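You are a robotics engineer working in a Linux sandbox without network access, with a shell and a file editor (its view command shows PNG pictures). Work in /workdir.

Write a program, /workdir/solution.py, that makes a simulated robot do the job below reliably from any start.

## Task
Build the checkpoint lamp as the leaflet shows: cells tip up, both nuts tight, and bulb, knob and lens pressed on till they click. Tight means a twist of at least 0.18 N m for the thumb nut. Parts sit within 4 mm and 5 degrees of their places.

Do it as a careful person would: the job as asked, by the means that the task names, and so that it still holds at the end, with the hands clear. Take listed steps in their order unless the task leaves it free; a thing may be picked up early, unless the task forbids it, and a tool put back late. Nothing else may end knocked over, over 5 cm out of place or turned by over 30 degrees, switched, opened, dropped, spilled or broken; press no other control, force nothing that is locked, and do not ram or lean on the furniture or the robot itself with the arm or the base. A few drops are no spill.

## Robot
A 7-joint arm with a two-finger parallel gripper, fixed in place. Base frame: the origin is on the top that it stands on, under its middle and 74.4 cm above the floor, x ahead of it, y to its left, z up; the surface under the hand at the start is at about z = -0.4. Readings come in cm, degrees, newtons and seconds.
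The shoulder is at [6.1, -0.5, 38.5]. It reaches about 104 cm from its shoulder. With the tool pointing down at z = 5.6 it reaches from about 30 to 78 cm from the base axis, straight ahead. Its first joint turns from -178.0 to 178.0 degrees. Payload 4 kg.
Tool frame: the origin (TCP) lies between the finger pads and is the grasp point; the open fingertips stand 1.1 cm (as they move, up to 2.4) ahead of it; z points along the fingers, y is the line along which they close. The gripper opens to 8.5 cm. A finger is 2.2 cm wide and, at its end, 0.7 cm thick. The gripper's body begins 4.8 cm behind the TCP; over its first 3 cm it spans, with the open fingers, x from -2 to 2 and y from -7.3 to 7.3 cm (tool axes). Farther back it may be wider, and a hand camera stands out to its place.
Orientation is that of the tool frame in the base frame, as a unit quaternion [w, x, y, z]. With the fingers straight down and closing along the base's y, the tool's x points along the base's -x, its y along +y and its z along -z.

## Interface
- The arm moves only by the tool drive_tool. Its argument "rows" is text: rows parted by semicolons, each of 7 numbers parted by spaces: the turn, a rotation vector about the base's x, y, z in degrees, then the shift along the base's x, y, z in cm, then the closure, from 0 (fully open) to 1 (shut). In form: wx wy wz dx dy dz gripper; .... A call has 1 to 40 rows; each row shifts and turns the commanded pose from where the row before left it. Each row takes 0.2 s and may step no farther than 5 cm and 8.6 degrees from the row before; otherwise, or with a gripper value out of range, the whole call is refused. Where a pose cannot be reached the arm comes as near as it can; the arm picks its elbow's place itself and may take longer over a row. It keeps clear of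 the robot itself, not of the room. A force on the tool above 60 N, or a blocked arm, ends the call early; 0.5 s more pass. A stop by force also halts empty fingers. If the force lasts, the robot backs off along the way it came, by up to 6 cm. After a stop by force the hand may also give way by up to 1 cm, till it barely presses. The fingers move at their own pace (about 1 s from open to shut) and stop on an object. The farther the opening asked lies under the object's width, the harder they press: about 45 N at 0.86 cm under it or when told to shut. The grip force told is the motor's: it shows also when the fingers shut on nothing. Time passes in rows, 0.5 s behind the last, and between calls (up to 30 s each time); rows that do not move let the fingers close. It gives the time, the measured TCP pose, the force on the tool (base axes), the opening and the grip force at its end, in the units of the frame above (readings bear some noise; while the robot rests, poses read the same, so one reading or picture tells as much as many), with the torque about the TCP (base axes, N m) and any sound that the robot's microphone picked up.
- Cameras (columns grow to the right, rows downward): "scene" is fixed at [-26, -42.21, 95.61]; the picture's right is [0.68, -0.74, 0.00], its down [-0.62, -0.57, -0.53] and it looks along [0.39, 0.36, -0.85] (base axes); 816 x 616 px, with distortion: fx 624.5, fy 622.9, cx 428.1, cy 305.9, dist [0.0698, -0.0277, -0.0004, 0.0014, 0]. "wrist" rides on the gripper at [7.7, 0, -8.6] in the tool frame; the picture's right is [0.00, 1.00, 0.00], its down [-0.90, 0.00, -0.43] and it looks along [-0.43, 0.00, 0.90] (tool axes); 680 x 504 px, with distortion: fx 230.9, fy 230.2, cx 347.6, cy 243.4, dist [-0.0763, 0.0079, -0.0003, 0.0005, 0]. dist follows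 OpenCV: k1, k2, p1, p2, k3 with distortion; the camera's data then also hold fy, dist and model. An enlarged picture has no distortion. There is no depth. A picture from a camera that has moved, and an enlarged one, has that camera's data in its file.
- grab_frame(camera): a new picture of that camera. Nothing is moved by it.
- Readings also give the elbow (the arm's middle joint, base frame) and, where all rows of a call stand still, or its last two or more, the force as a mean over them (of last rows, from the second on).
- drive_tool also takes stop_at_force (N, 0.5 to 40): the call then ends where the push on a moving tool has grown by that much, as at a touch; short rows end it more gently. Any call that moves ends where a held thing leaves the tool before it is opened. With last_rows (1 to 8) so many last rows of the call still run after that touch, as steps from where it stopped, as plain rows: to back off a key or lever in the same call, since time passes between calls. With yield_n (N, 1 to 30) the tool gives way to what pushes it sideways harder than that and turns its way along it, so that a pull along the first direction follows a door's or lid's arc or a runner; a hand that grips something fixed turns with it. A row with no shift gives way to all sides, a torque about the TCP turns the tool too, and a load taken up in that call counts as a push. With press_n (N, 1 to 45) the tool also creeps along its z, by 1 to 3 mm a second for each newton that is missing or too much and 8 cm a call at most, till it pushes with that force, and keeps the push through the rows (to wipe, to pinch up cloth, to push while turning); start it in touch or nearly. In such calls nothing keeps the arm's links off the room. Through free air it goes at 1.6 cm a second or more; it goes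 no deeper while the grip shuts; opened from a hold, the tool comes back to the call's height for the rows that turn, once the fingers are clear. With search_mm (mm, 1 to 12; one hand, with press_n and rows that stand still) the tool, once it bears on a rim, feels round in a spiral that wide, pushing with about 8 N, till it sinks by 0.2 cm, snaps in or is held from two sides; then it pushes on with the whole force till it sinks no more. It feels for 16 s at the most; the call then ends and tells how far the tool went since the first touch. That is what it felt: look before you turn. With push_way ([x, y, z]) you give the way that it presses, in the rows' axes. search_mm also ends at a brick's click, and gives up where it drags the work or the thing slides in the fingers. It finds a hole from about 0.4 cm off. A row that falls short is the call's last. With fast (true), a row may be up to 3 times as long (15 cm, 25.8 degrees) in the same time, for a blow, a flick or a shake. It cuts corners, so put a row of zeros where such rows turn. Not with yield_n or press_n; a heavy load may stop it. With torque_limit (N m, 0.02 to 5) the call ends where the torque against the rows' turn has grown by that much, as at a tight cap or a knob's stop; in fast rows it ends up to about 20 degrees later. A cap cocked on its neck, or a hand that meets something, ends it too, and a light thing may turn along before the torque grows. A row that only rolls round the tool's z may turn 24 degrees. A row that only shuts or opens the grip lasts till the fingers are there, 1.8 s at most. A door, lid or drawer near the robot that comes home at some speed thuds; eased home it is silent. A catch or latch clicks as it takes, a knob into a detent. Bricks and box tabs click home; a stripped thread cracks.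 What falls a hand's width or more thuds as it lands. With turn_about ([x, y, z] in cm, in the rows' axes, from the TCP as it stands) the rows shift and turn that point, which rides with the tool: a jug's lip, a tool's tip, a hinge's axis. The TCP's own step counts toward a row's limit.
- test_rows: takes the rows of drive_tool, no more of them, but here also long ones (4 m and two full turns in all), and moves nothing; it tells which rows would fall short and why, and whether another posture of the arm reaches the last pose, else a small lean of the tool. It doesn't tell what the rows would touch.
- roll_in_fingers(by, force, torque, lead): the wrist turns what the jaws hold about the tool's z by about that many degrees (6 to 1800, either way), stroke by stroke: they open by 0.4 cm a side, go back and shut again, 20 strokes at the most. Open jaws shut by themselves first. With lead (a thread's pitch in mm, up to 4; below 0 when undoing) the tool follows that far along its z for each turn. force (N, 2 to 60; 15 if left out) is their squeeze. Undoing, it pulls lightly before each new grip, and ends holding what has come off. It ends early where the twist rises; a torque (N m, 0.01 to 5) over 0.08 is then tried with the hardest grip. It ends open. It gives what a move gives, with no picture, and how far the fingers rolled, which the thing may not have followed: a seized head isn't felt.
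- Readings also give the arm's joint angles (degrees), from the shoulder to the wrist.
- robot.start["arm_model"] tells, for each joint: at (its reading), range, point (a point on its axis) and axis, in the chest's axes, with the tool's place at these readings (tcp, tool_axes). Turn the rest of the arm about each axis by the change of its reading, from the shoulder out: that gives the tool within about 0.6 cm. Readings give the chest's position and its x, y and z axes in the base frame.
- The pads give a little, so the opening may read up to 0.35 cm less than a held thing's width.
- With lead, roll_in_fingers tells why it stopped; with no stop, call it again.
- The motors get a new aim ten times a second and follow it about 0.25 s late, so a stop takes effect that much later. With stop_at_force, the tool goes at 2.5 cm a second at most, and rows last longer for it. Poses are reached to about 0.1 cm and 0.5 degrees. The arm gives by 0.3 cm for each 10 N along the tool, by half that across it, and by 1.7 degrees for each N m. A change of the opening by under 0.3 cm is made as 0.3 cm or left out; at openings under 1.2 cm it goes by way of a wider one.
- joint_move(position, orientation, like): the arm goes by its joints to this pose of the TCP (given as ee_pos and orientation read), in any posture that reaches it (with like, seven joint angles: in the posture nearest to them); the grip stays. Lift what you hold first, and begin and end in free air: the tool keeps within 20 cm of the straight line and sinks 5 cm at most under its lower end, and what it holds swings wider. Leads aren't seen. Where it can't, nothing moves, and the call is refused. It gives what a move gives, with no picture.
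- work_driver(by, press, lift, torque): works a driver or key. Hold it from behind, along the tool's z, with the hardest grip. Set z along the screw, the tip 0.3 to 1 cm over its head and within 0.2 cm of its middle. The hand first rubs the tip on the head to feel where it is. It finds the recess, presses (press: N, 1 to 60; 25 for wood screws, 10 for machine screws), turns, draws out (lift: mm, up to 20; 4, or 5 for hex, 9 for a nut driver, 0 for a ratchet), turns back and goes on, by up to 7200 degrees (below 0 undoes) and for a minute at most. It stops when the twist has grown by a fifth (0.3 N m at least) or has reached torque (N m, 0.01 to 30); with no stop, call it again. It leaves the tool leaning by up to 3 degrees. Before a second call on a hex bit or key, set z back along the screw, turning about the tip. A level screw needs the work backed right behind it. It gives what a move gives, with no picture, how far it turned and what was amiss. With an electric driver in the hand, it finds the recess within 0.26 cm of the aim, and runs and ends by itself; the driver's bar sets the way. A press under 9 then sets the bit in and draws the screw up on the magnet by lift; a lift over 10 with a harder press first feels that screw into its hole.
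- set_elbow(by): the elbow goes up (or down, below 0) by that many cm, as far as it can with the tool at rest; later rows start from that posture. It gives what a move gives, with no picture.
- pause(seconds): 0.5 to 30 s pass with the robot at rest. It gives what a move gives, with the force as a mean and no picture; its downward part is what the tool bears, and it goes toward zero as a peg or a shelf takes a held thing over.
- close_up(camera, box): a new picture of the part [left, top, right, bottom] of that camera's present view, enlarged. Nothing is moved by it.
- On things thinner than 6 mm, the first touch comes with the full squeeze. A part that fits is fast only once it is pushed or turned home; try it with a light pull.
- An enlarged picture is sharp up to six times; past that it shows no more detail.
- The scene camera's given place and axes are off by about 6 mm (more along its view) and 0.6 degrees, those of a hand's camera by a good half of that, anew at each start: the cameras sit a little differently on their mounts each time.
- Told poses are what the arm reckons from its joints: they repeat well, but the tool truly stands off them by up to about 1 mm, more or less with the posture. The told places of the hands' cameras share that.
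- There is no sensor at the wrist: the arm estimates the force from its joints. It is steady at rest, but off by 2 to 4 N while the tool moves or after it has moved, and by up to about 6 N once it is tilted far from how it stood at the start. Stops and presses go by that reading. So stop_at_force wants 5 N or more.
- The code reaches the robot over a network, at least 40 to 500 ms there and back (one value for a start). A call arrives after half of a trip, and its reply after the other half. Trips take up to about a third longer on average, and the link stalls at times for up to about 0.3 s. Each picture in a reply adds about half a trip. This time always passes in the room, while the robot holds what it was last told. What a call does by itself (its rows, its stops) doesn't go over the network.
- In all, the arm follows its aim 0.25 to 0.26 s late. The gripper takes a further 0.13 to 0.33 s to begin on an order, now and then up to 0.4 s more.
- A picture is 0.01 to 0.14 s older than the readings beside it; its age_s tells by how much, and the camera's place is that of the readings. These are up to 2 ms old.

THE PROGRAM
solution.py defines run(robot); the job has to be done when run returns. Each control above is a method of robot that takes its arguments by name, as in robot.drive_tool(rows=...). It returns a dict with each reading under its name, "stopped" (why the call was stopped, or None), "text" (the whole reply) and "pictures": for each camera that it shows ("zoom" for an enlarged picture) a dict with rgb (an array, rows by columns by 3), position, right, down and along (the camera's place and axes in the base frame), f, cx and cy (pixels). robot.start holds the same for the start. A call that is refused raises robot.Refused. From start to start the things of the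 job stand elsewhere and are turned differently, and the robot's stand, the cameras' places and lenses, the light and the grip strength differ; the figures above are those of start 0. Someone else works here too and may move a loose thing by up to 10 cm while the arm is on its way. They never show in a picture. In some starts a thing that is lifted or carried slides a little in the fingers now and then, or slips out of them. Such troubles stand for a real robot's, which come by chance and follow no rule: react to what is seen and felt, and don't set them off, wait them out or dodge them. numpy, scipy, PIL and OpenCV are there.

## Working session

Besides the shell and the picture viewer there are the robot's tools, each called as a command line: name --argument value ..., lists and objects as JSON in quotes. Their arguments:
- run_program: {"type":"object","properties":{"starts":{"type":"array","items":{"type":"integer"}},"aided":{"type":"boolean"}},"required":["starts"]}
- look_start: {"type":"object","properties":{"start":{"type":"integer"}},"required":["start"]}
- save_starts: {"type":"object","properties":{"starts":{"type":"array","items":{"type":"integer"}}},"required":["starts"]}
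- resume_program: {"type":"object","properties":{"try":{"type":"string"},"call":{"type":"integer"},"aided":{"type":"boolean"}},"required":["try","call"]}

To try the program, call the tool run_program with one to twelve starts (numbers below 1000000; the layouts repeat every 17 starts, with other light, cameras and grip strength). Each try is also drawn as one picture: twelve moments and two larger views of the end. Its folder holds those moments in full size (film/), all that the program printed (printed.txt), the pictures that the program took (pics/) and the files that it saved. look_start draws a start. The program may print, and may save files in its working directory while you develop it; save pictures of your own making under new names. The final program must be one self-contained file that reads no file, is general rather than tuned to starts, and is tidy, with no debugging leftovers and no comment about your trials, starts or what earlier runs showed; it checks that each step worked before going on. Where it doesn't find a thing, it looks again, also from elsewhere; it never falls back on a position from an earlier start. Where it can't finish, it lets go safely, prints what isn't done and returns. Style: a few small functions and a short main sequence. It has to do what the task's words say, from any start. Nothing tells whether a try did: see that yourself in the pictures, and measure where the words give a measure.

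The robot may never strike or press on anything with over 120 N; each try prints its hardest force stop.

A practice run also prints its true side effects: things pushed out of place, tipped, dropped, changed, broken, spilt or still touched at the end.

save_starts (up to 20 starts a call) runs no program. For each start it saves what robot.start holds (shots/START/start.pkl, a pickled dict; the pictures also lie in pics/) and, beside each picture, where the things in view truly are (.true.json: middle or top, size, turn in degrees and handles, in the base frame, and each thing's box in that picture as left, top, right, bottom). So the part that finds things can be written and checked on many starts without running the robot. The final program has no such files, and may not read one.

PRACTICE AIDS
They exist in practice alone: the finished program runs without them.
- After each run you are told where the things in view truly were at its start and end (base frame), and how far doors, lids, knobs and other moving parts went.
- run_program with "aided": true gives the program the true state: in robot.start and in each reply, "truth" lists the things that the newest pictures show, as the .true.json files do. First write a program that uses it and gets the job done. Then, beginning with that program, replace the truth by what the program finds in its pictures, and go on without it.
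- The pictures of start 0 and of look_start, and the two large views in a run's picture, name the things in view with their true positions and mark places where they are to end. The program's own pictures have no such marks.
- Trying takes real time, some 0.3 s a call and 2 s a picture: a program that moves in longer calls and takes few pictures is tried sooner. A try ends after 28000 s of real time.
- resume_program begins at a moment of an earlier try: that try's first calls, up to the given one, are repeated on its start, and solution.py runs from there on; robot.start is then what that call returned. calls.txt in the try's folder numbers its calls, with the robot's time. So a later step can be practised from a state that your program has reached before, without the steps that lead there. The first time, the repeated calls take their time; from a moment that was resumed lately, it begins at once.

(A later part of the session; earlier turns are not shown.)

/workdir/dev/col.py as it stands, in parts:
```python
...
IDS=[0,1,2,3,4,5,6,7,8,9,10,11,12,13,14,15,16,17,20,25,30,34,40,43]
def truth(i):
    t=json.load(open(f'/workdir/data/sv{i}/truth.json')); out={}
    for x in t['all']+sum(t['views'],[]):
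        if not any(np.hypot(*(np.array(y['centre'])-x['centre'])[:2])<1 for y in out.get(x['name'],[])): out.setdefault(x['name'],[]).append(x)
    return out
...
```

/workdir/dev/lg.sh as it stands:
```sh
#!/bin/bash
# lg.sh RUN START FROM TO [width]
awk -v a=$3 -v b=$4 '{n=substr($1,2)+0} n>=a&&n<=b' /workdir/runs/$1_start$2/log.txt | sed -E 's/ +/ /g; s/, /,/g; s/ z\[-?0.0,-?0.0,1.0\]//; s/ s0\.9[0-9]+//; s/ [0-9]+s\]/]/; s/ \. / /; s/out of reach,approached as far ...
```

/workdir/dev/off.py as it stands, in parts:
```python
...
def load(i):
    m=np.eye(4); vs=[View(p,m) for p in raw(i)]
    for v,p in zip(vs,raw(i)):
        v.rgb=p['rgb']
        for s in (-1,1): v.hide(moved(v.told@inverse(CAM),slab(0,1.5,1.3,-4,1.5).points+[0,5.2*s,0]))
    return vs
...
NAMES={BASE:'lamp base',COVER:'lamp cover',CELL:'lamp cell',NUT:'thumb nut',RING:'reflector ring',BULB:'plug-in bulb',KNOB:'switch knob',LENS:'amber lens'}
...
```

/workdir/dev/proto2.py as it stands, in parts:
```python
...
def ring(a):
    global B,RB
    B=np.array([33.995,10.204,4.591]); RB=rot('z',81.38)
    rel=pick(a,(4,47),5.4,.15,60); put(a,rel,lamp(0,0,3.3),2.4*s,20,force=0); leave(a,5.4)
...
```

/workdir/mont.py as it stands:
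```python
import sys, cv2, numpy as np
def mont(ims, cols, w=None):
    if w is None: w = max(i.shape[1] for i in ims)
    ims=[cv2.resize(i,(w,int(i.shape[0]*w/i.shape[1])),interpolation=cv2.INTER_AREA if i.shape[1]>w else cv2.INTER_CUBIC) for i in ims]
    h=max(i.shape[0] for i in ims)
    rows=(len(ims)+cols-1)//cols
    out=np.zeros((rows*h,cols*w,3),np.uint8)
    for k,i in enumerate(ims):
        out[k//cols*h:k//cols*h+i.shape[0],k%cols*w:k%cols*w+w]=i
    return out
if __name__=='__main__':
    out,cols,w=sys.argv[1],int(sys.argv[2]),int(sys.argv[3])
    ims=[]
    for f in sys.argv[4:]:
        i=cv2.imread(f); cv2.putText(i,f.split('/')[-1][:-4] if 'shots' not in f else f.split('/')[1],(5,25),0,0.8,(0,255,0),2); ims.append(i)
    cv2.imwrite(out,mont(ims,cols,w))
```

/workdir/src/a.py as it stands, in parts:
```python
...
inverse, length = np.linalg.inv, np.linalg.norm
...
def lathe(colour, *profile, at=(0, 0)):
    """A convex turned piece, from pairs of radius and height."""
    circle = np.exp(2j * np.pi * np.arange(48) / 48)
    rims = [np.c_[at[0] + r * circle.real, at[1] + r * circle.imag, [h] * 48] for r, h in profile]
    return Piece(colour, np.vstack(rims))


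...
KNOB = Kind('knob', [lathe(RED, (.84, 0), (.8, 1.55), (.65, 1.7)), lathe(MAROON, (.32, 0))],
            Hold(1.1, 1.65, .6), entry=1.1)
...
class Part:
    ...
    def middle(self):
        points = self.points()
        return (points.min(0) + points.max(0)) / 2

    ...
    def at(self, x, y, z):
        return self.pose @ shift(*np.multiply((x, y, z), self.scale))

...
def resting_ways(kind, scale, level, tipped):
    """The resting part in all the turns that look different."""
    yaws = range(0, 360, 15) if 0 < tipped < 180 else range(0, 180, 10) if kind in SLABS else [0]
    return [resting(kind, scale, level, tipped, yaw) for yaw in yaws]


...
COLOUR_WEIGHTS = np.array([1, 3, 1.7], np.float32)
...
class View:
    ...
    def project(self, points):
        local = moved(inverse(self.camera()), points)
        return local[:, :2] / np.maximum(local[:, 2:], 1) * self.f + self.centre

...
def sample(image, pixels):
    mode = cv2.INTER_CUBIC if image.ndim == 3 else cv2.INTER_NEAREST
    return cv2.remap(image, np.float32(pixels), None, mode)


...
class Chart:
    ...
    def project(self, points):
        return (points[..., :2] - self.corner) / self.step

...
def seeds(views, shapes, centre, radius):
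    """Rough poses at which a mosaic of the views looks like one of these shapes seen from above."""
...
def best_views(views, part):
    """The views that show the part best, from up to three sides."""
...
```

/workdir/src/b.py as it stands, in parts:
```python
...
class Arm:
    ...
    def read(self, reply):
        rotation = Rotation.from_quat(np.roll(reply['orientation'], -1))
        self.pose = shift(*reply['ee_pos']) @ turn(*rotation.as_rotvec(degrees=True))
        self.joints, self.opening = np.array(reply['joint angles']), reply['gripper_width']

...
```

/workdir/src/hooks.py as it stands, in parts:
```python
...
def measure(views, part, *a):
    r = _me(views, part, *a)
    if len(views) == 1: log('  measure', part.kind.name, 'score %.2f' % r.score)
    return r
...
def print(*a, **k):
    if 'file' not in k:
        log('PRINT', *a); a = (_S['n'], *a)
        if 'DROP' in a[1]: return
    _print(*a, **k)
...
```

View /workdir/m.png

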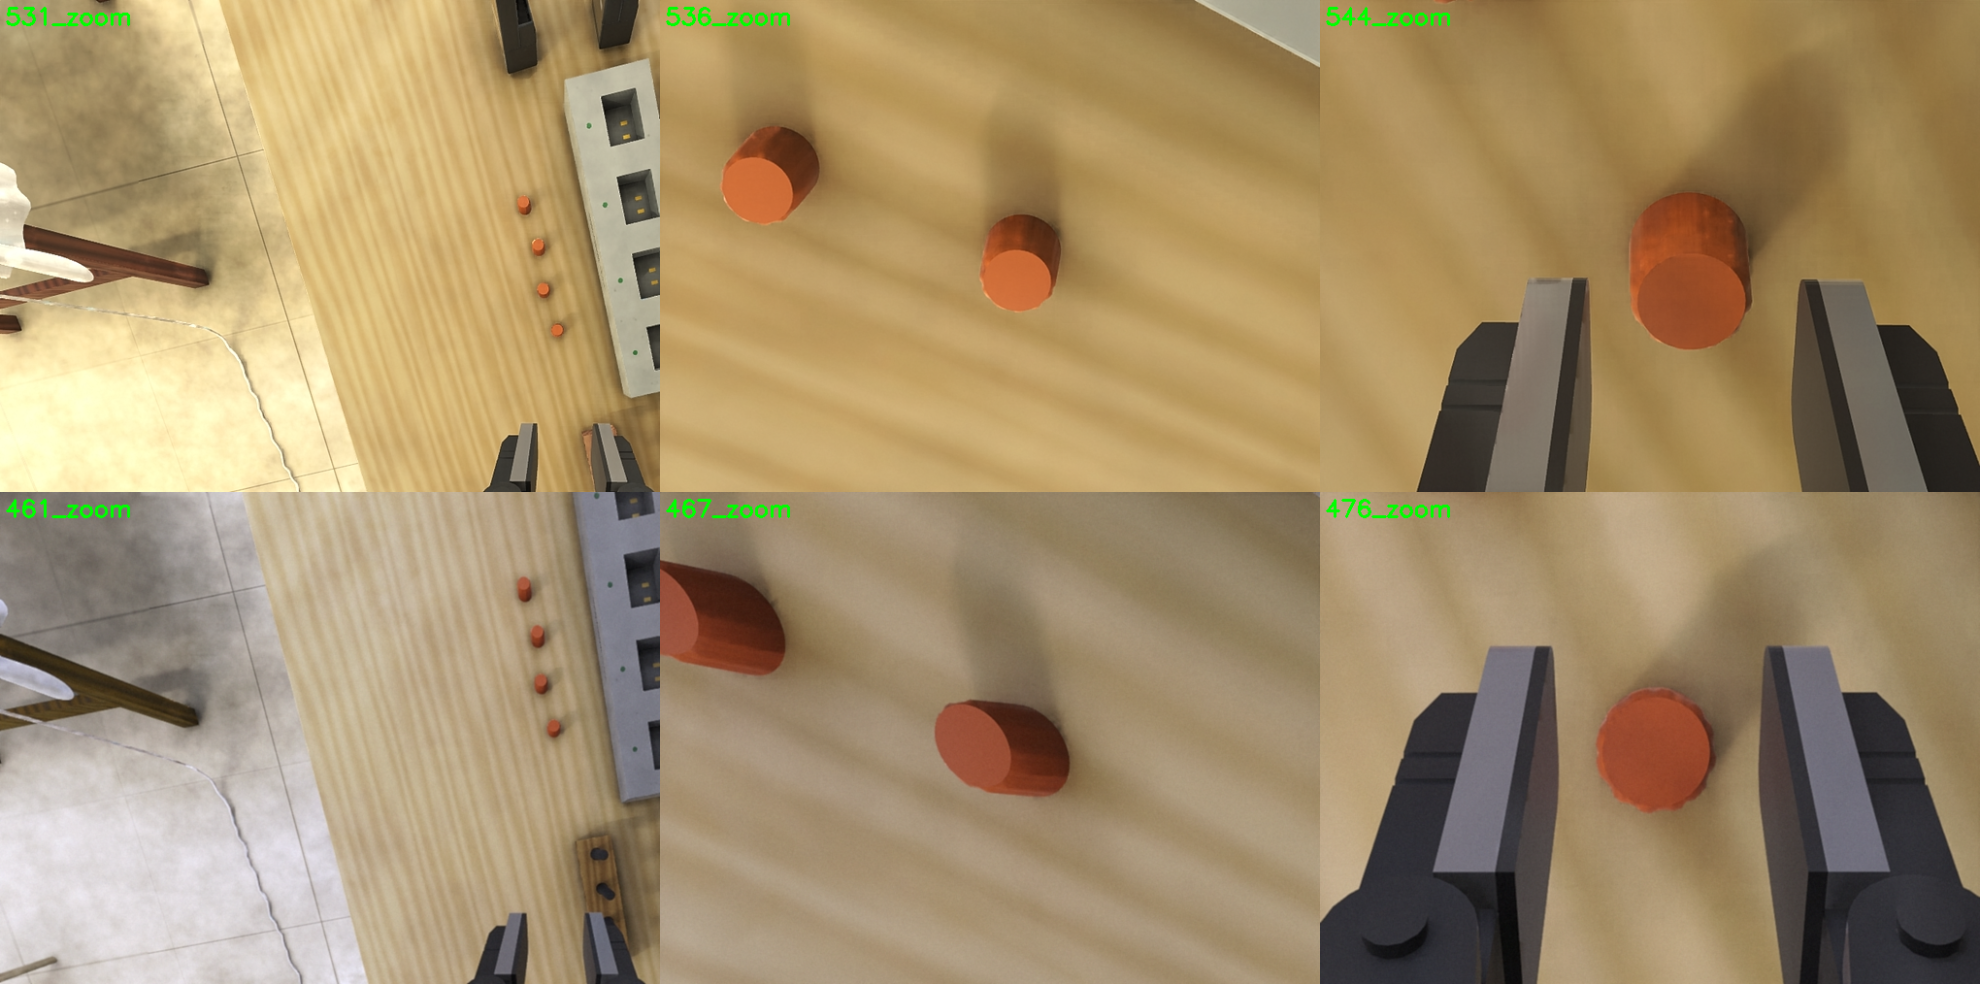

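```bash
cd /workdir
ls data shots | head -80 | tr '\n' ' '; cat dev/off.py | head -40; cat dev/fallen.py; python3 - <<'E'
import json,glob
t=json.load(open(glob.glob('/workdir/shots/4/pics/*scene.true.json')[0]))
print(str(t)[:1500])
E
```

```text
data: cal1 cal11 geo0 p11 p11b p11c sv0 sv1 sv10 sv11 sv12 sv13 sv14 sv15 sv16 sv17 sv2 sv20 sv25 sv3 sv30 sv34 sv4 sv40 sv43 sv5 sv6 sv7 sv8 sv9  shots: 0 1 10 1003 11 12 13 14 15 16 17 18 19 2 20 2013 21 22 23 3 30 31 34 37 4 47 5 50014 54 6 7 71 777777 8 9 import sys,time; sys.path[:0]=['/workdir/dev','/workdir/src','/workdir']
from col import truth,views as raw,IDS
from a import *
np.set_printoptions(precision=2,suppress=True,linewidth=250)
CAM=shift(7.63,0,-8.66); CAM[:3,:3]=np.array([[0,1,0],[-.9022,0,-.4313],[-.4313,0,.9022]]).T
def load(i):
    m=np.eye(4); vs=[View(p,m) for p in raw(i)]
    for v,p in zip(vs,raw(i)):
        v.rgb=p['rgb']
        for s in (-1,1): v.hide(moved(v.told@inverse(CAM),slab(0,1.5,1.3,-4,1.5).points+[0,5.2*s,0]))
    return vs
def overlay(v,parts,size=260,pad=1.5):
    im=v.rgb[...,::-1].copy(); px=v.project(parts[0].points()); c=(px.min(0)+px.max(0))/2; k=np.ptp(px,axis=0).max()*pad; z=size/k
    im=cv2.warpAffine(im,np.array([[z,0,size/2-z*c[0]],[0,z,size/2-z*c[1]]]),(size,size),flags=cv2.INTER_CUBIC)
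    for part in parts:
      for p in part.pieces(): cv2.polylines(im,[np.int32(cv2.convexHull(np.float32((v.project(p.points)-c)*z+size/2))*16)],True,(0,255,0),1,cv2.LINE_AA,4)
    return im
NAMES={BASE:'lamp base',COVER:'lamp cover',CELL:'lamp cell',NUT:'thumb nut',RING:'reflector ring',BULB:'plug-in bulb',KNOB:'switch knob',LENS:'amber lens'}
import json,glob
def loadv(files,m=None):
    m=np.eye(4) if m is None else m; out=[]
    for f in files:
        j=json.load(open(f[:-3]+'json')); j['rgb']=cv2.imread(f)[...,::-1].copy(); v=View(j,m); v.rgb=j['rgb']; v.name=f; out.append(v)
    return out
def sheet(ims,cols,out='/workdir/m.png'):
    ims=list(ims)+[ims[0]*0]*(-len(ims)%cols); cv2.imwrite(out,np.vstack([np.hstack(ims[k:k+cols]) for k in range(0,len(ims),cols)]))
from scipy.optimize import least_squares
def dims(vs,part,make,x0,reaches=(.3,.15,.1,.1),freexy=False):
    "fit model dimensions"
    x=np.r_[x0,0,0] if freexy else np.array(x0,float); n=len(x0)
    def mk(x): return replace(part,kind=replace(part.kind,pieces=make(*x[:n])),pose=shift(*x[n:])@part.pose)
    for reach in reaches:
        es=[find_edges(v,mk(x),(),reach) for v in vs]
        def res(x):
            out=[]
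            for e in es:
                hs=[cv2.convexHull(np.float32(e.view.project(p.points))) for p in mk(x).pieces()]
                d=np.array([[cv2.pointPolygonTest(h,tuple(map(float,u)),True) for h in hs] for u in e.pixels[::2]]).reshape(-1,len(hs))
                if id(e) not in own: own[id(e)]=np.array([np.argmin([abs(cv2.pointPolygonTest(h,tuple(map(float,u)),True))-1e-3*k for k,h in enumerate(hs)]) for u in e.view.project(moved(mk(x).pose,e.points*part.scale))[::2]],int)
                out.append(d[np.arange(len(d)),own[id(e)]]*e.weights[::2])
# offline cases for fallen parts: (start, call, kind, wide views, close views, truth)
exec(open('/workdir/dev/mock.py').read())
import re,os
NAMES={COVER:'lamp cover',CELL:'lamp cell',NUT:'thumb nut',RING:'reflector ring',BULB:'plug-in bulb',KNOB:'switch knob',LENS:'amber lens'}
def loadview(f,mount):
    truth,pose,opening,p=pickle.load(open(f,'rb')); p['rgb']=cv2.imdecode(p['rgb'],1); v=View(p,mount); v.rgb=p['rgb']; v.truth=truth
    for box in hand_boxes(opening)[:10]: v.hide(moved(pose,corners(box)))
    v.clear=cv2.erode(v.clear,disc(v.f/100)); return v
def cases(run):
    for d in sorted(glob.glob(f'/workdir/runs/{run}_start*')):
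        L=open(d+'/log.txt').read().split('\n'); fs=sorted(glob.glob(d+'/view*.pkl')); b=bench_from(os.path.basename(d),0); seen=[]
        for k,l in enumerate(L):
            m=re.match(r'\[(\d+) .*find_loose (.*) -> <',l)
            if not m: continue
            n=int(m[1]); f=f'{d}/view{n:04d}.pkl'; kind=KINDS[m[2]]
            if f not in fs or f'{d}/view{n-1:04d}.pkl' in fs or fs.index(f)<5 or not any('fit <'+kind.name in x for x in L[k-2:k]): continue
            i=fs.index(f)
            if int(fs[i-2][-8:-4])-int(fs[i-3][-8:-4])!=1: continue
            vs=[loadview(g,b.mount) for g in fs[i-1:i+1]]
            ts=[t for t in vs[1].truth+vs[0].truth if t['name']==NAMES[kind]]
            if not ts: continue
            t=min(ts,key=lambda t:length(vs[1].project(np.array([t['centre']]))-(340,250)))
            if any(length(np.subtract(t['centre'],s))<.3 for s in seen): continue
            seen.append(t['centre']); yield d.split('start')[-1],n,kind,b,[loadview(g,b.mount) for g in fs[i-5:i-1]],vs,t
def crop(v,t,part=None,size=150):
    c=np.array([t['centre']]); u=v.project(c)[0]; z=size/(1.5*length(t['size'])*v.f/length(c[0]-v.eye()))
    im=cv2.warpAffine(np.ascontiguousarray(v.rgb[...,::-1]),np.array([[z,0,size/2-z*u[0]],[0,z,size/2-z*u[1]]]),(size,size),flags=cv2.INTER_CUBIC)
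    im=np.uint8(255*(im/255)**.65)
    if part:
        for p in part.pieces(): cv2.polylines(im,[np.int32(cv2.convexHull(np.float32((v.project(p.points)-u)*z+size/2))*16)],True,(0,255,0),1,cv2.LINE_AA,4)
    return im
def sheet(ims,cols):
    ims=list(ims)+[ims[0]*0]*(-len(ims)%cols); cv2.imwrite('/workdir/m.png',np.vstack([np.hstack(ims[k:k+cols]) for k in range(0,len(ims),cols)]))
{'time_s': 0.0, 'things': [{'name': 'lamp base', 'centre': [28.4, -16.5, 4.3], 'size': [23.8, 14.9, 9.9], 'yaw': -104.0, 'tilt': 0, 'foot_top_z': [-0.7, 9.2], 'box': [338, 234, 486, 370]}, {'name': 'lamp cell', 'centre': [0.5, -35.8, 2.3], 'size': [3.3, 3.3, 6.0], 'yaw': 174.0, 'tilt': 0, 'foot_top_z': [-0.7, 5.3], 'box': [594, 237, 614, 273]}, {'name': 'lamp cell', 'centre': [29.8, -34.1, 2.3], 'size': [3.3, 3.3, 6.0], 'yaw': 46.0, 'tilt': 0, 'foot_top_z': [-0.7, 5.3], 'box': [431, 204, 450, 238]}, {'name': 'lamp cell', 'centre': [13.0, -47.4, 2.3], 'size': [3.3, 3.3, 6.0], 'yaw': 160.0, 'tilt': 0, 'foot_top_z': [-0.7, 5.3], 'box': [538, 177, 560, 211]}, {'name': 'lamp cell', 'centre': [21.4, -38.3, 2.3], 'size': [3.3, 3.3, 6.0], 'yaw': -130.0, 'tilt': 0, 'foot_top_z': [-0.7, 5.3], 'box': [481, 199, 501, 234]}, {'name': 'lamp cover', 'centre': [41.9, 6.1, 2.2], 'size': [20.8, 11.9, 5.8], 'yaw': -105.0, 'tilt': 0, 'foot_top_z': [-0.7, 5.1], 'box': [209, 314, 356, 452]}, {'name': 'reflector ring', 'centre': [39.1, 24.0, 0.2], 'size': [5.6, 5.6, 1.8], 'yaw': -110.0, 'tilt': 0, 'foot_top_z': [-0.7, 1.1], 'box': [230, 468, 270, 507]}, {'name': 'thumb nut', 'centre': [28.4, 21.8, 0.1], 'size': [2.7, 2.7, 1.6], 'yaw': 87.0, 'tilt': 0, 'foot_top_z': [-0.7, 0.9], 'box': [314, 485, 333, 505]}, {'name': 'thumb nut', 'centre': [25.7, 12.0, 0.1], 'size': [2.7, 2.7, 1.6], 'yaw': -83.0, 'tilt': 0, 'foot_top_z':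 [-0.7, 0.9], 'box': [358, 434, 376, 453]}, {'name': 'plug-in bulb', 'centre': [
```

```bash
cd /workdir && cat dev/col.py | head -20; cat > dev/t30.py <<'E'
exec(open('/workdir/dev/off.py').read())
for i in IDS:
    T=truth(i); T=T['things'] if isinstance(T,dict) else T
    base=[t for t in T if t['name']=='lamp base'][0]; c=np.array(base['centre']); lv=base['foot_top_z'][0]
    kn=[t for t in T if t['name']=='switch knob']
    far=max(length((np.array(t['centre'])-c)[:2]) for t in T if t['name'] in NAMES.values())
    oth={t['name'][:12]:(round(length((np.array(t['centre'])-c)[:2]))) for t in T if t['name'] not in NAMES.values() and 'centre' in t}
    print(i,'far %.0f'%far,'knob',[round(length((np.array(k['centre'])-c)[:2])) for k in kn],oth)
    vs=load(i); sh=resting_ways(KNOB,base['size'][0]/24,lv,0)
    for s in seeds(vs,sh,c,80)[:8]:
        p=measure(vs,s)
        if p.score>.15:
            v=best_views(vs,p)[0]; u=v.project(p.at(0,0,1.6)[None,:3,3]); ring=v.project(p.middle()+lathe(None,(2.2,0)).points)
            col=(sample(v.image,u[None])[0,0]-np.median(sample(v.image,ring[None])[0],axis=0))/COLOUR_WEIGHTS
            print('   ',p.middle()[:2],'d %.0f'%length((p.middle()-c)[:2]),'sc %.2f'%p.score,col,sample(v.image,u[None])[0,0]/COLOUR_WEIGHTS,'TRUE'*any(length(p.middle()-k['centre'])<2 for k in kn))
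E
python3 dev/t30.py
```

```text
import json,glob,cv2,numpy as np,sys
np.set_printoptions(precision=2,suppress=True,linewidth=250)
IDS=[0,1,2,3,4,5,6,7,8,9,10,11,12,13,14,15,16,17,20,25,30,34,40,43]
def truth(i):
    t=json.load(open(f'/workdir/data/sv{i}/truth.json')); out={}
    for x in t['all']+sum(t['views'],[]):
        if not any(np.hypot(*(np.array(y['centre'])-x['centre'])[:2])<1 for y in out.get(x['name'],[])): out.setdefault(x['name'],[]).append(x)
    return out
def views(i):
    o=[]
    for f in sorted(glob.glob(f'/workdir/data/sv{i}/*zoom.json')):
        j=json.load(open(f)); j['rgb']=cv2.imread(f[:-4]+'png')[...,::-1].copy(); o.append(j)
    return o
def samp(vs,P):
    out=[]
    for v in vs:
        q=(P-v['position'])@np.array([v['right'],v['down'],v['along']]).T; u=(q[:,:2]/q[:,2:]*v['f']+[v['cx'],v['cy']]).round().astype(int)
        ok=(q[:,2]>0)&(u>=0).all(1)&(u[:,0]<680)&(u[:,1]<480); out+=list(cv2.blur(v['rgb'],(3,3))[u[ok,1],u[ok,0]])
    return np.array(out,float)
def feat(c):Traceback (most recent call last):
  File "/workdir/dev/t30.py", line 3, in <module>
    T=truth(i); T=T['things'] if isinstance(T,dict) else T
                  ~^^^^^^^^^^
KeyError: 'things'
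```

```bash
cd /workdir && sed -i "s/T=truth(i); T=T\['things'\] if isinstance(T,dict) else T/T=sum(truth(i).values(),[])/" dev/t30.py && python3 dev/t30.py
```

```text
0 far 42 knob [12] {'leaflet': 27, 'bulb block': 39, 'battery pack': 51, 'stub aerial': 49}
    [45.57  4.5 ] d 12 sc 0.51 [-0.29  0.82 -0.52] [ 4.11  0.95 -0.13] TRUE
    [32.32 82.26] d 80 sc 0.43 [-0.24  0.55 -0.1 ] [4.78 0.66 0.25] 
    [32.29 82.45] d 80 sc 0.57 [-0.27  0.57 -0.08] [4.76 0.68 0.27] 
1 far 50 knob [17] {'leaflet': 23, 'battery pack': 56, 'stub aerial': 60, 'bulb block': 35}
    [32.58 16.82] d 16 sc 0.30 [-0.39  0.63 -0.21] [4.38 0.86 0.12] TRUE
2 far 43 knob [23] {'bulb block': 36, 'battery pack': 55, 'stub aerial': 56}
    [37.25 23.32] d 23 sc 0.47 [-0.53  1.05 -0.41] [ 4.27  1.25 -0.27] TRUE
    [-25.41  50.56] d 82 sc 0.61 [-0.22  0.57  0.15] [4.72 0.73 0.26] 
    [-28.97  53.66] d 87 sc 0.22 [-0.75  0.69  0.2 ] [4.19 0.86 0.32] 
    [-37.73  61.55] d 98 sc 0.53 [-0.25  0.58  0.18] [4.72 0.76 0.3 ] 
    [-33.43  58.23] d 93 sc 0.60 [-0.24  0.59  0.17] [4.7  0.77 0.3 ] 
    [88.75 25.81] d 56 sc 0.55 [-1.09  0.49  0.32] [4.04 0.54 0.28] 
3 far 38 knob [17] {'bulb block': 35, 'leaflet': 21}
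    [19.61 40.84] d 17 sc 0.43 [-0.45  0.62 -0.06] [4.41 0.63 0.23] TRUE
4 far 43 knob [33] {'bulb block': 38, 'leaflet': 25, 'stub aerial': 51, 'battery pack': 53}
    [51.05  7.84] d 33 sc 0.41 [-0.03  0.64 -0.21] [ 4.26  0.82 -0.09] TRUE
    [39.07 63.04] d 80 sc 0.61 [-0.18  0.42  0.17] [4.79 0.57 0.26] 
5 far 51 knob [13] {'leaflet': 22, 'bulb block': 40, 'battery pack': 52, 'stub aerial': 50}
    [22.25  1.34] d 13 sc 0.51 [-0.37  0.53  0.15] [4.04 0.76 0.23] TRUE
    [-44.3   69.08] d 103 sc 0.15 [-0.22  0.17  0.05] [4.34 0.44 0.28] 
    [-41.86  70.38] d 102 sc 0.18 [-0.36  0.25 -0.03] [4.38 0.41 0.22] 
6 far 45 knob [23] {'leaflet': 23, 'bulb block': 33}
    [24.24 51.48] d 23 sc 0.40 [-0.44  0.87  0.06] [4.15 0.86 0.51] TRUE
7 far 45 knob [23] {'leaflet': 22, 'battery pack': 54, 'stub aerial': 58, 'bulb block': 37}
    [21.33 16.64] d 23 sc 0.52 [-0.43  0.8  -0.34] [4.02 0.85 0.11] TRUE
8 far 41 knob [19] {'leaflet': 29, 'bulb block': 37, 'stub aerial': 52, 'battery pack': 55}
    [19.84  6.23] d 19 sc 0.49 [-0.16  0.59 -0.43] [ 4.12  0.66 -0.06] TRUE
    [21.63 70.76] d 81 sc 0.45 [ 0.01  0.44 -0.04] [4.87 0.49 0.3 ] 
9 far 44 knob [21] {'leaflet': 28, 'bulb block': 36}
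    [16.64 20.16] d 21 sc 0.64 [-0.56  0.68 -0.23] [ 4.4   0.82 -0.13] TRUE
    [41.55 83.81] d 80 sc 0.26 [-1.    0.69  0.34] [3.94 0.85 0.47] 
    [41.54 84.99] d 81 sc 0.64 [-0.4   0.59  0.23] [4.52 0.75 0.35] 
10 far 43 knob [27] {'leaflet': 29, 'bulb block': 37}
    [24.96 54.15] d 27 sc 0.53 [-0.39  0.88 -0.45] [ 4.49  1.11 -0.21] TRUE
11 far 49 knob [28] {'bulb block': 35, 'leaflet': 24, 'battery pack': 56, 'stub aerial': 59}
    [16.02 31.71] d 28 sc 0.44 [-0.65  0.83  0.12] [3.96 0.95 0.53] TRUE
    [-0.3  86.74] d 84 sc 0.28 [-0.35  0.47  0.47] [4.5  0.58 0.8 ] 
12 far 43 knob [37] {'bulb block': 38, 'leaflet': 21, 'battery pack': 54, 'stub aerial': 57}
    [24.54 21.64] d 37 sc 0.37 [-0.43  0.66 -0.45] [ 4.34  0.76 -0.01] TRUE
13 far 44 knob [32] {'leaflet': 30, 'bulb block': 39}
    [49.31 33.19] d 31 sc 0.44 [-0.55  0.59  0.15] [4.06 0.72 0.38] TRUE
    [15.81 90.29] d 78 sc 0.22 [-0.93  0.48  0.65] [4.02 0.58 0.86] 
    [15.53 91.21] d 79 sc 0.46 [-0.26  0.31  0.36] [4.67 0.43 0.58] 
14 far 47 knob [12] {'leaflet': 29, 'stub aerial': 53, 'battery pack': 52, 'bulb block': 40}
    [  5.67 -18.4 ] d 12 sc 0.24 [-0.33  0.92 -0.61] [ 3.87  1.07 -0.19] TRUE
    [66.29 51.92] d 90 sc 0.68 [-0.15  0.63 -0.  ] [4.7  0.72 0.37] 
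    [62.29 48.01] d 84 sc 0.70 [-0.14  0.63 -0.01] [4.69 0.72 0.36] 
    [59.23 43.33] d 79 sc 0.70 [-0.15  0.64 -0.02] [4.67 0.73 0.36] 
    [68.97 55.56] d 94 sc 0.21 [-0.63  0.72 -0.04] [4.21 0.81 0.32] 
    [66.29 51.92] d 90 sc 0.68 [-0.15  0.63 -0.  ] [4.7  0.72 0.37] 
    [69.45 56.6 ] d 96 sc 0.66 [-0.18  0.58  0.07] [4.69 0.67 0.42] 
15 far 44 knob [16] {'stub aerial': 56, 'battery pack': 56, 'leaflet': 29, 'bulb block': 36}
    [43.39 43.73] d 16 sc 0.41 [-0.67  0.85  0.01] [4.04 1.07 0.16] TRUE
    [-40.65  15.15] d 82 sc 0.52 [-0.42  0.5   0.45] [4.59 0.69 0.58] 
    [-40.63  15.15] d 82 sc 0.54 [-0.41  0.5   0.44] [4.59 0.69 0.58] 
16 far 46 knob [15] {'bulb block': 38, 'leaflet': 28, 'stub aerial': 50, 'battery pack': 53}
    [44.48 -7.4 ] d 15 sc 0.58 [-0.61  0.69 -0.11] [ 4.09  0.87 -0.01] TRUE
    [24.96 78.62] d 80 sc 0.44 [-0.42  0.42  0.21] [4.67 0.57 0.3 ] 
17 far 45 knob [18] {'leaflet': 26, 'bulb block': 37, 'battery pack': 54, 'stub aerial': 52}
    [40.97  2.27] d 17 sc 0.22 [-0.35  0.69 -0.27] [3.91 0.88 0.26] TRUE
    [25.81 72.64] d 81 sc 0.40 [-0.16  0.47  0.1 ] [4.52 0.63 0.57] 
20 far 38 knob [17] {'bulb block': 35, 'leaflet': 21}
    [19.18 39.92] d 17 sc 0.44 [-0.39  0.72  0.11] [4.53 0.78 0.4 ] TRUE
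25 far 41 knob [19] {'leaflet': 29, 'bulb block': 37, 'stub aerial': 52, 'battery pack': 55}
    [20.11  7.05] d 19 sc 0.40 [-0.36  0.64 -0.3 ] [ 4.11  0.84 -0.03] TRUE
    [21.95 71.5 ] d 82 sc 0.38 [-0.13  0.42  0.05] [4.82 0.59 0.28] 
30 far 44 knob [32] {'leaflet': 30, 'bulb block': 39}
    [49.24 32.87] d 31 sc 0.47 [-0.45  0.96 -0.48] [ 4.36  1.01 -0.07] TRUE
    [15.89 90.62] d 79 sc 0.51 [-0.19  0.53  0.04] [4.94 0.57 0.37] 
    [15.91 90.48] d 78 sc 0.50 [-0.2   0.56  0.04] [4.92 0.6  0.38] 
    [36.96 75.63] d 64 sc 0.20 [0.49 0.23 0.3 ] [4.6  0.23 0.3 ] 
    [37.08 69.75] d 58 sc 0.18 [-0.09  0.22  0.03] [4.44 0.26 0.32] 
34 far 45 knob [18] {'leaflet': 26, 'battery pack': 53, 'stub aerial': 52, 'bulb block': 37}
    [41.38  2.35] d 18 sc 0.52 [-0.27  0.91 -0.5 ] [ 4.32  1.13 -0.27] TRUE
    [26.6  72.28] d 81 sc 0.69 [-0.09  0.59  0.06] [4.91 0.77 0.26] 
40 far 45 knob [23] {'bulb block': 33, 'leaflet': 23}
    [24.26 51.66] d 23 sc 0.34 [-0.37  0.93 -0.19] [4.36 1.01 0.2 ] TRUE
43 far 44 knob [21] {'leaflet': 28, 'bulb block': 36}
    [16.57 20.82] d 22 sc 0.54 [-0.49  0.48 -0.18] [4.46 0.64 0.01] TRUE
```

```bash
cd /workdir && cat runs/022_start224/printed.txt | head -30; dev/lg.sh 022 224 255 316 230 | grep -v " fit "
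```

```text
85 no lay cell
311 bulb: the arm was stopped on its way
360 bulb: the arm did not get there
407 bulb: the arm was stopped on its way
407 GAVE UP bulb
573 no lay lens
647 The lamp is built.
[255] drive 1 stop_a=6 [28.62,18.11,2.42] F [-1.1,1.8,3.3] Tz 0.03 w 6.01 q [26,53,-10,137,-14,-10,92] 
[256] drive 2 stop_a=6 [28.67,18.16,2.43] F [-0.6,-0.9,0.0] Tz 0.05 w 6.01 q [26,53,-9,137,-14,-11,92] STOP 2: TOUCH
[257] drive 2 stop_a=6 [28.66,18.1,2.06] F [-2.8,-0.3,0.0] Tz 0.05 w 6.01 q [26,54,-10,137,-14,-11,92] 
[258] drive 1 [28.63,18.07,2.08] F [-2.9,-0.4,0.1] Tz -0.04 w 5.21 q [26,54,-10,137,-14,-12,92] 
[258] pick -> 
[259] drive 5 [28.6,18.06,15.25] F [-2.0,-0.3,0.4] Tz -0.18 w 5.21 q [31,27,-3,136,-12,16,88] 
[260] joint [29.48,17.13,15.98] F [-1.6,0.5,1.0] Tz -0.15 w 5.21 q [34,25,-2,136,2,17,72] 
[261] joint [37.42,11.5,15.77] F [-1.2,-1.5,2.0] Tz -0.05 w 5.21 q [19,28,-1,129,0,20,43] 
[262] joint [47.52,3.07,15.56] F [-1.5,-0.6,0.6] Tz -0.06 w 5.21 q [4,34,0,115,0,27,12] 
[263] joint [56.74,-10.44,15.42] F [-1.3,-1.0,-0.6] Tz -0.08 w 5.21 q [-11,42,1,96,0,37,-18] 
[264] drive 12 stop_a=10 [56.61,-10.75,4.15] F [-4.0,0.1,0.4] Tz 0.08 w 5.21 q [-10,55,2,97,-1,23,-18] 
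[265] drive 18 stop_a=6 [56.64,-10.88,2.09] F [-2.8,0.3,2.5] Tz -0.04 w 5.21 q [-10,57,2,96,-1,22,-18] STOP 13: TOUCH
[266] drive 8 stop_a=6 [56.64,-10.9,2.09] F [-3.9,-0.2,1.3] Tz -0.08 w 5.21 q [-10,57,2,96,-1,22,-18] STOP 3: TOUCH
[267] drive 1 [56.64,-10.9,2.08] F [-3.6,-0.2,0.9] Tz -0.06 w 6.04 q [-10,57,2,96,-1,22,-18] 
[268] drive 3 stop_a=6 [56.38,-10.85,4.57] F [-1.2,1.1,0.1] Tz -0.13 w 6.04 q [-10,54,2,98,-1,24,-18] 
[269] drive 4 [56.38,-10.82,14.93] F [0.0,1.4,0.7] Tz -0.12 w 6.04 q [-10,42,3,97,-1,36,-18] 
[270] joint [48.56,-9.18,30.05] F [-3.7,0.8,0.6] Tz -0.09 w 6.04 q [-13,17,-1,109,0,43,0] 
[272] LAID bulb 90
[272] ==== install bulb real 728 cpu 131
[272] find_loose bulb -> <bulb [ 55.43 -13.17 0.83] z[0.509,0.861,0.0] yaw59.4 sc0.55>
[273] joint [34.87,-1.97,29.96] F [-2.7,2.4,0.7] Tz -0.12 w 6.04 q [-8,3,-4,125,1,48,0] 
[276] joint [49.08,-9.21,30.02] F [-1.5,-0.9,0.8] Tz -0.09 w 6.04 q [-12,18,0,108,0,44,0] 
[278] find_loose bulb -> <bulb [ 55.4 -13.2 0.83] z[0.506,0.862,0.0] yaw59.6 sc0.55>
[278] locate bulb -> <bulb [ 55.4 -13.2 0.83] z[0.506,0.862,0.0] yaw59.6 sc0.55>
[278] LOCATED bulb tipped 90 score 0.55 true plug-in bulb tilt 90 off [-0.07 -0.01 -0.13]
[278] find_loose lens -> <lens [49.55 0.77 -0.24] yaw0.0 sc0.55>
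[278] cheapest -> <plan 14.8 [-10.0,53.0,2.0,-38.0,14.0,70.0] [49.0,44.0,14.0,21.0,-46.0,24.0]>
[278] cheapest -> <plan 8.7 [-11.0,52.0,2.0,-5.0,2.0,70.0] [-11.0,53.0,2.0,-4.0,3.0,56.0]>
[278] cheapest -> <plan 15.0 ENDS [-12.0,52.0,2.0,-3.0,-9.0,-18.0] [-12.0,52.0,2.0,-5.0,-8.0,-33.0]>
[278] cheapest -> <plan 8.7 [-11.0,52.0,2.0,-5.0,2.0,70.0] [-11.0,53.0,2.0,-4.0,3.0,56.0]>
[279] drive 1 [49.08,-9.21,30.02] F [-1.6,-0.9,0.8] Tz -0.09 w 2.97 q [-12,17,0,108,0,44,0] 
[280] joint [53.56,-9.03,23.03] F [-2.4,0.1,1.5] Tz -0.02 w 2.97 q [-12,31,-1,100,1,44,34] 
[281] joint [58.03,-8.66,16.08] F [-2.4,0.2,2.0] Tz 0.0 w 2.97 q [-10,45,-2,88,2,47,68] 
[282] joint [57.41,-9.91,15.24] F [0.2,1.3,0.3] Tz -0.08 w 2.97 q [-9,46,-1,87,7,49,63] 
[283] drive 10 stop_a=10 [57.28,-9.89,5.57] F [-1.7,1.2,2.5] Tz 0.01 w 2.97 q [-8,56,0,89,8,37,62] 
[284] measure bulb score 0.38
[285] drive 5 stop_a=6 [57.35,-9.84,4.76] F [-0.4,0.4,0.6] Tz 0.06 w 2.97 q [-8,57,0,88,8,37,62] 
[286] drive 11 stop_a=6 [57.36,-9.84,2.68] F [-0.1,1.0,1.5] Tz 0.02 w 2.97 q [-8,60,0,87,8,36,61] 
[287] drive 2 stop_a=6 [57.38,-9.83,2.5] F [-2.5,-1.6,0.6] Tz 0.01 w 2.97 q [-8,60,0,88,8,35,60] 
[288] drive 1 [57.37,-9.84,2.48] F [-1.5,-0.7,-0.2] Tz -0.19 w 2.11 q [-8,60,0,88,8,34,61] 
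[288] pick -> 
[289] drive 2 [57.3,-9.83,8.24] F [-2.7,-1.4,0.9] Tz -0.02 w 2.11 q [-9,53,-1,89,8,40,61] 
[290] joint [57.65,-10.05,8.15] F [-0.2,-0.6,0.1] Tz -0.09 w 2.11 q [-8,54,0,86,6,43,49] 
[291] drive 4 stop_a=10 [57.68,-9.98,4.51] F [-0.5,0.9,1.5] Tz -0.07 w 2.11 q [-9,58,0,86,6,39,49] 
[292] drive 18 stop_a=6 [57.72,-9.92,2.48] F [-0.4,-1.5,1.1] Tz -0.02 w 2.11 q [-9,60,0,85,6,38,49] STOP 13: TOUCH
[293] drive 8 stop_a=6 [57.69,-9.95,2.48] F [-2.9,-1.5,-0.8] Tz -0.11 w 2.11 q [-9,60,0,85,6,38,49] STOP 3: TOUCH
[294] drive 1 [57.69,-9.95,2.47] F [-2.7,-1.5,-1.2] Tz -0.09 w 2.9 q [-9,60,0,85,6,38,49] 
[295] drive 3 stop_a=6 [57.82,-9.8,5.01] F [-1.6,0.1,1.1] Tz -0.13 w 2.9 q [-9,58,0,86,6,40,49] 
[296] drive 3 [57.8,-9.83,13.82] F [-2.1,-0.3,0.1] Tz -0.15 w 2.9 q [-9,49,-1,85,6,50,50] 
[297] joint [58.84,-8.88,14.59] F [-3.1,-0.8,2.0] Tz -0.02 w 2.9 q [-10,47,-1,86,1,47,54] 
[298] joint [54.36,-8.7,22.3] F [0.1,0.4,2.4] Tz -0.09 w 2.9 q [-10,32,0,99,0,43,27] 
[299] joint [49.94,-8.38,29.99] F [-1.7,-1.8,1.0] Tz 0.01 w 2.9 q [-10,18,2,107,-1,43,1] 
[301] find_loose bulb -> <bulb [ 54.67 -12.49 0.83] z[0.712,0.702,0.0] yaw44.6 sc0.57>
[302] joint [34.89,-2.07,29.99] F [-0.9,1.0,0.2] Tz -0.21 w 2.9 q [-6,3,-2,125,0,48,0] 
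[305] joint [48.79,-8.99,30.01] F [-2.1,-1.3,1.5] Tz -0.04 w 2.9 q [-10,17,2,108,-1,44,1] 
[307] find_loose bulb -> <bulb [ 54.64 -12.48 0.83] z[0.712,0.702,0.0] yaw44.6 sc0.57>
[307] locate bulb -> <bulb [ 54.64 -12.48 0.83] z[0.712,0.702,0.0] yaw44.6 sc0.57>
[307] LOCATED bulb tipped 90 score 0.57 true plug-in bulb tilt 90 off [ 0.02 -0.13 -0.13]
[307] find_loose lens -> <lens [49.57 0.78 -0.24] yaw0.0 sc0.58>
[307] cheapest -> <plan 14.7 [-10.0,53.0,2.0,-37.0,26.0,55.0] [49.0,45.0,14.0,19.0,-41.0,24.0]>
[307] cheapest -> <plan 8.6 [-11.0,52.0,2.0,-0.0,-0.0,55.0] [-11.0,53.0,2.0,-0.0,-0.0,56.0]>
[307] cheapest -> <plan 15.7 ENDS [-12.0,52.0,2.0,-3.0,-4.0,-34.0] [-12.0,52.0,2.0,-3.0,-4.0,-33.0]>
[307] cheapest -> <plan 8.6 [-11.0,52.0,2.0,-0.0,-0.0,55.0] [-11.0,53.0,2.0,-0.0,-0.0,56.0]>
[308] drive 1 [48.76,-8.94,30.01] F [-1.4,-1.8,1.4] Tz 0.03 w 2.9 q [-10,17,2,109,-1,44,1] 
[309] joint [57.16,-5.9,25.91] F [0.2,0.2,1.6] Tz -0.02 w 2.9 q [-7,32,0,91,0,51,23] 
[310] joint [65.58,-1.86,21.92] F [-12.4,-6.4,5.5] Tz 0.01 w 2.9 q [-4,47,-2,71,0,60,47] 
[311] joint [65.22,-1.93,21.27] F [-4.0,-0.9,2.4] Tz -0.14 w 2.9 q [-2,48,-1,70,2,62,47] stops so far: 1,the hardest at 60 N / stopped: the force on the tool passed its limit at 60 N (the readings are from after the stop); the com
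[311] pick FAILED the arm was stopped on its way
[311] PRINT bulb: the arm was stopped on its way
[312] drive 1 [65.15,-1.94,21.16] F [-2.2,0.0,0.6] Tz 0.01 w 3.73 q [-2,48,-1,70,2,62,46] stops so far: 1,the hardest at 60 N
[313] joint [57.1,-1.65,30.0] F [-1.3,-0.8,0.7] Tz -0.1 w 3.73 q [-1,24,1,99,0,42,0] stops so far: 1,the hardest at 60 N
[316] joint [43.57,17.88,27.09] F [-2.1,-0.8,0.2] Tz -0.02 w 3.73 q [24,19,-1,111,1,42,-1] stops so far: 1,the hardest at 60 N
```

```bash
cd /workdir && ls runs/022_start224/film runs/022_start224/*.png; grep -n "^ *\(299\|300\|301\|310\|311\|313\|314\|315\)" runs/022_start224/calls.txt | cut -c1-150; ls runs/022_start224/pics | grep png | tr '\n' ' ' | cut -c1-2500; dev/lg.sh 022 224 340 362 230 | grep -v " fit "
```

```text
runs/022_start224/film.png
runs/022_start224/map0085_cell.png
runs/022_start224/map0119_cover.png
runs/022_start224/map0190_nut.png
runs/022_start224/map0272_bulb.png
runs/022_start224/map0318_bulb.png
runs/022_start224/map0369_bulb.png
runs/022_start224/map0443_knob.png
runs/022_start224/map0573_lens.png

runs/022_start224/film:
00_0s.png
01_43s.png
02_82s.png
03_140s.png
04_227s.png
05_332s.png
06_486s.png
07_713s.png
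08_950s.png
09_1185s.png
10_1402s.png
11_1583s.png
299:299 746.4 s joint_move
300:300 746.7 s close_up
301:301 747.1 s close_up
310:310 779.8 s joint_move
311:311 781.1 s joint_move
313:313 786.6 s joint_move
314:314 786.8 s close_up
315:315 787.3 s close_up
000_scene.png 000_wrist.png 005_zoom.png 006_zoom.png 008_zoom.png 009_zoom.png 012_zoom.png 013_zoom.png 017_zoom.png 018_zoom.png 022_zoom.png 026_zoom.png 032_zoom.png 039_zoom.png 044_zoom.png 050_zoom.png 054_zoom.png 058_zoom.png 064_zoom.png 065_zoom.png 067_zoom.png 068_zoom.png 075_zoom.png 100_zoom.png 101_zoom.png 105_zoom.png 106_zoom.png 108_zoom.png 109_zoom.png 112_zoom.png 113_zoom.png 115_zoom.png 116_zoom.png 122_zoom.png 132_zoom.png 146_zoom.png 148_zoom.png 150_zoom.png 151_zoom.png 153_zoom.png 154_zoom.png 161_zoom.png 173_zoom.png 184_zoom.png 187_zoom.png 189_zoom.png 190_zoom.png 192_zoom.png 193_zoom.png 200_zoom.png 225_zoom.png 226_zoom.png 230_zoom.png 231_zoom.png 233_zoom.png 234_zoom.png 237_zoom.png 242_zoom.png 246_zoom.png 254_zoom.png 257_zoom.png 273_zoom.png 275_zoom.png 277_zoom.png 278_zoom.png 281_zoom.png 282_zoom.png 288_zoom.png 314_zoom.png 315_zoom.png 317_zoom.png 318_zoom.png 320_zoom.png 321_zoom.png 328_zoom.png 344_zoom.png 345_zoom.png 348_zoom.png 349_zoom.png 351_zoom.png 352_zoom.png 359_zoom.png 360_zoom.png 363_zoom.png 367_zoom.png 368_zoom.png 370_zoom.png 371_zoom.png 376_zoom.png 392_zoom.png 393_zoom.png 395_zoom.png 396_zoom.png 398_zoom.png 399_zoom.png 413_zoom.png 414_zoom.png 417_zoom.png 420_zoom.png 421_zoom.png 424_zoom.png 425_zoom.png 429_zoom.png 445_zoom.png 446_zoom.png 449_zoom.png 450_zoom.png 452_zoom.png 453_zoom.png 462_zoom.png 463_zoom.png 465_zoom.png 466_zoom.png 471_zoom.png 493_zoom.png 494_zoom.png 496_zoom.png 497_zoom.png 499_zoom.png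 500_zoom.png 504_zoom.png 507_zoom.png 515_zoom.png 536_zoom.png 537_zoom.png 539_zoom.png 540_zoom.png 542_zoom.png 543_zoom.png 547_zoom.png 550_zoom.png 554_zoom.png 561_zoom.png 582_zoom.png 584_zoom.png 587_zoom.png 588_zoom.png 590_zoom.png 591_zoom.png 599_zoom.png 622_zoom.png 623_zoom.png 626_zoom.png 627_zoom.png 629_zoom.png 630_zoom.png 632_zoom.png 633_zoom.png 635_zoom.png 636_zoom.png 641_zoom.png 662_zoom.png 663_zoom.png 665_zoom.png 666_zoom.png 668_zoom.png 669_zoom.png 673_zoom.png 681_zoom.png 702_zoom.png 704_zoom.png 
[340] drive 8 stop_a=6 [62.69,-3.99,2.15] F [-1.7,0.2,1.9] Tz -0.08 w 5.21 q [-5,59,-1,92,0,19,5] stops so far: 1,the hardest at 60 N / STOP 3: TOUCH
[341] drive 1 [62.69,-3.98,2.14] F [-1.8,0.2,2.0] Tz -0.1 w 6.04 q [-5,59,-1,92,0,19,5] stops so far: 1,the hardest at 60 N
[342] drive 3 stop_a=6 [62.26,-4.01,4.59] F [-0.7,-0.2,1.7] Tz -0.24 w 6.04 q [-5,56,-1,93,0,21,5] stops so far: 1,the hardest at 60 N
[343] drive 4 [62.18,-4.03,14.87] F [-2.8,-0.3,0.7] Tz -0.17 w 6.04 q [-5,45,-1,92,0,33,5] stops so far: 1,the hardest at 60 N
[344] joint [54.27,-3.43,29.99] F [-0.6,0.8,1.3] Tz -0.11 w 6.04 q [-4,21,0,103,0,43,0] stops so far: 1,the hardest at 60 N
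[346] find_loose bulb -> <bulb [62.82 -6.56 0.83] z[0.001,1.0,0.0] yaw90.0 sc0.57>
[347] joint [39.24,-7.07,30.01] F [-1.2,-1.7,-1.1] Tz -0.07 w 6.04 q [-9,8,4,120,-1,46,2] stops so far: 1,the hardest at 60 N
[350] joint [54.88,-3.33,30.02] F [-1.0,0.9,1.5] Tz -0.25 w 6.04 q [-4,22,1,102,0,43,0] stops so far: 1,the hardest at 60 N
[352] find_loose bulb -> <bulb [62.84 -6.6 0.83] z[-0.011,1.0,0.0] yaw90.6 sc0.54>
[352] locate bulb -> <bulb [62.84 -6.6 0.83] z[-0.011,1.0,0.0] yaw90.6 sc0.54>
[352] LOCATED bulb tipped 90 score 0.54 true plug-in bulb tilt 90 off [ 0.09 0. -0.23]
[352] find_loose lens -> <lens [49.63 0.75 -0.24] yaw0.0 sc0.54>
[352] cheapest -> <plan 15.0 [-2.0,57.0,2.0,-40.0,-2.0,93.0] [49.0,44.0,14.0,21.0,-46.0,24.0]>
[352] cheapest -> <plan 8.8 [-3.0,57.0,2.0,-5.0,-0.0,93.0] [-11.0,53.0,2.0,-4.0,3.0,56.0]>
[352] cheapest -> <plan 16.3 ENDS [-4.0,57.0,2.0,1.0,-10.0,5.0] [-12.0,52.0,2.0,-5.0,-8.0,-33.0]>
[352] cheapest -> <plan 8.8 [-3.0,57.0,2.0,-5.0,-0.0,93.0] [-11.0,53.0,2.0,-4.0,3.0,56.0]>
[353] drive 1 [54.85,-3.38,30.02] F [-0.7,0.7,1.4] Tz -0.26 w 2.97 q [-4,22,0,102,0,43,0] stops so far: 1,the hardest at 60 N
[354] joint [58.98,1.83,25.66] F [-1.7,-0.1,1.5] Tz -0.16 w 2.97 q [1,33,-1,91,1,48,41] stops so far: 1,the hardest at 60 N
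[355] joint [63.15,8.07,21.29] F [-1.0,-0.6,-0.2] Tz -0.13 w 2.97 q [7,45,-2,76,3,57,81] stops so far: 1,the hardest at 60 N
[356] joint [62.9,-1.65,16.04] F [-9.5,2.7,13.3] Tz 0.85 w 2.97 q [16,56,-1,76,41,64,51] stops so far: 1,the hardest at 60 N
[357] drive 11 stop_a=10 [62.87,-1.79,15.68] F [-4.7,-2.2,6.4] Tz 0.16 w 2.97 q [15,54,-1,79,42,60,51] stops so far: 1,the hardest at 60 N / STOP 2: TOUCH
[358] drive 11 stop_a=10 [62.9,-1.82,15.27] F [-2.6,1.2,1.8] Tz 0.01 w 2.97 q [14,54,-2,81,42,58,51] stops so far: 1,the hardest at 60 N / STOP 2: TOUCH
[359] drive 10 stop_a=10 [62.97,-1.87,14.99] F [-2.6,0.1,0.6] Tz -0.03 w 2.97 q [14,54,-2,81,42,56,51] stops so far: 1,the hardest at 60 N / STOP 2: TOUCH
[360] drive 10 stop_a=10 [63.07,-1.74,15.01] F [-2.2,0.6,5.0] Tz -0.22 w 2.97 q [14,54,-2,81,42,56,51] stops so far: 1,the hardest at 60 N / STOP 2: TOUCH
[360] pick FAILED the arm did not get there
[360] PRINT bulb: the arm did not get there
[361] drive 1 [62.97,-1.79,15.04] F [-2.8,0.6,3.9] Tz 0.0 w 3.76 q [14,54,-2,81,42,57,51] stops so far: 1,the hardest at 60 N
[362] joint [63.31,6.48,20.3] F [-1.3,-0.9,0.4] Tz -0.17 w 3.76 q [6,43,-2,82,3,49,84] stops so far: 1,the hardest at 60 N
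```

```bash
cd /workdir && python3 mont.py m.png 3 660 runs/022_start224/map0318_bulb.png runs/022_start224/film/07_713s.png runs/022_start224/pics/000_scene.png runs/022_start224/pics/359_zoom.png runs/022_start224/pics/360_zoom.png runs/022_start224/film/08_950s.png
```

```text
(no output)
```

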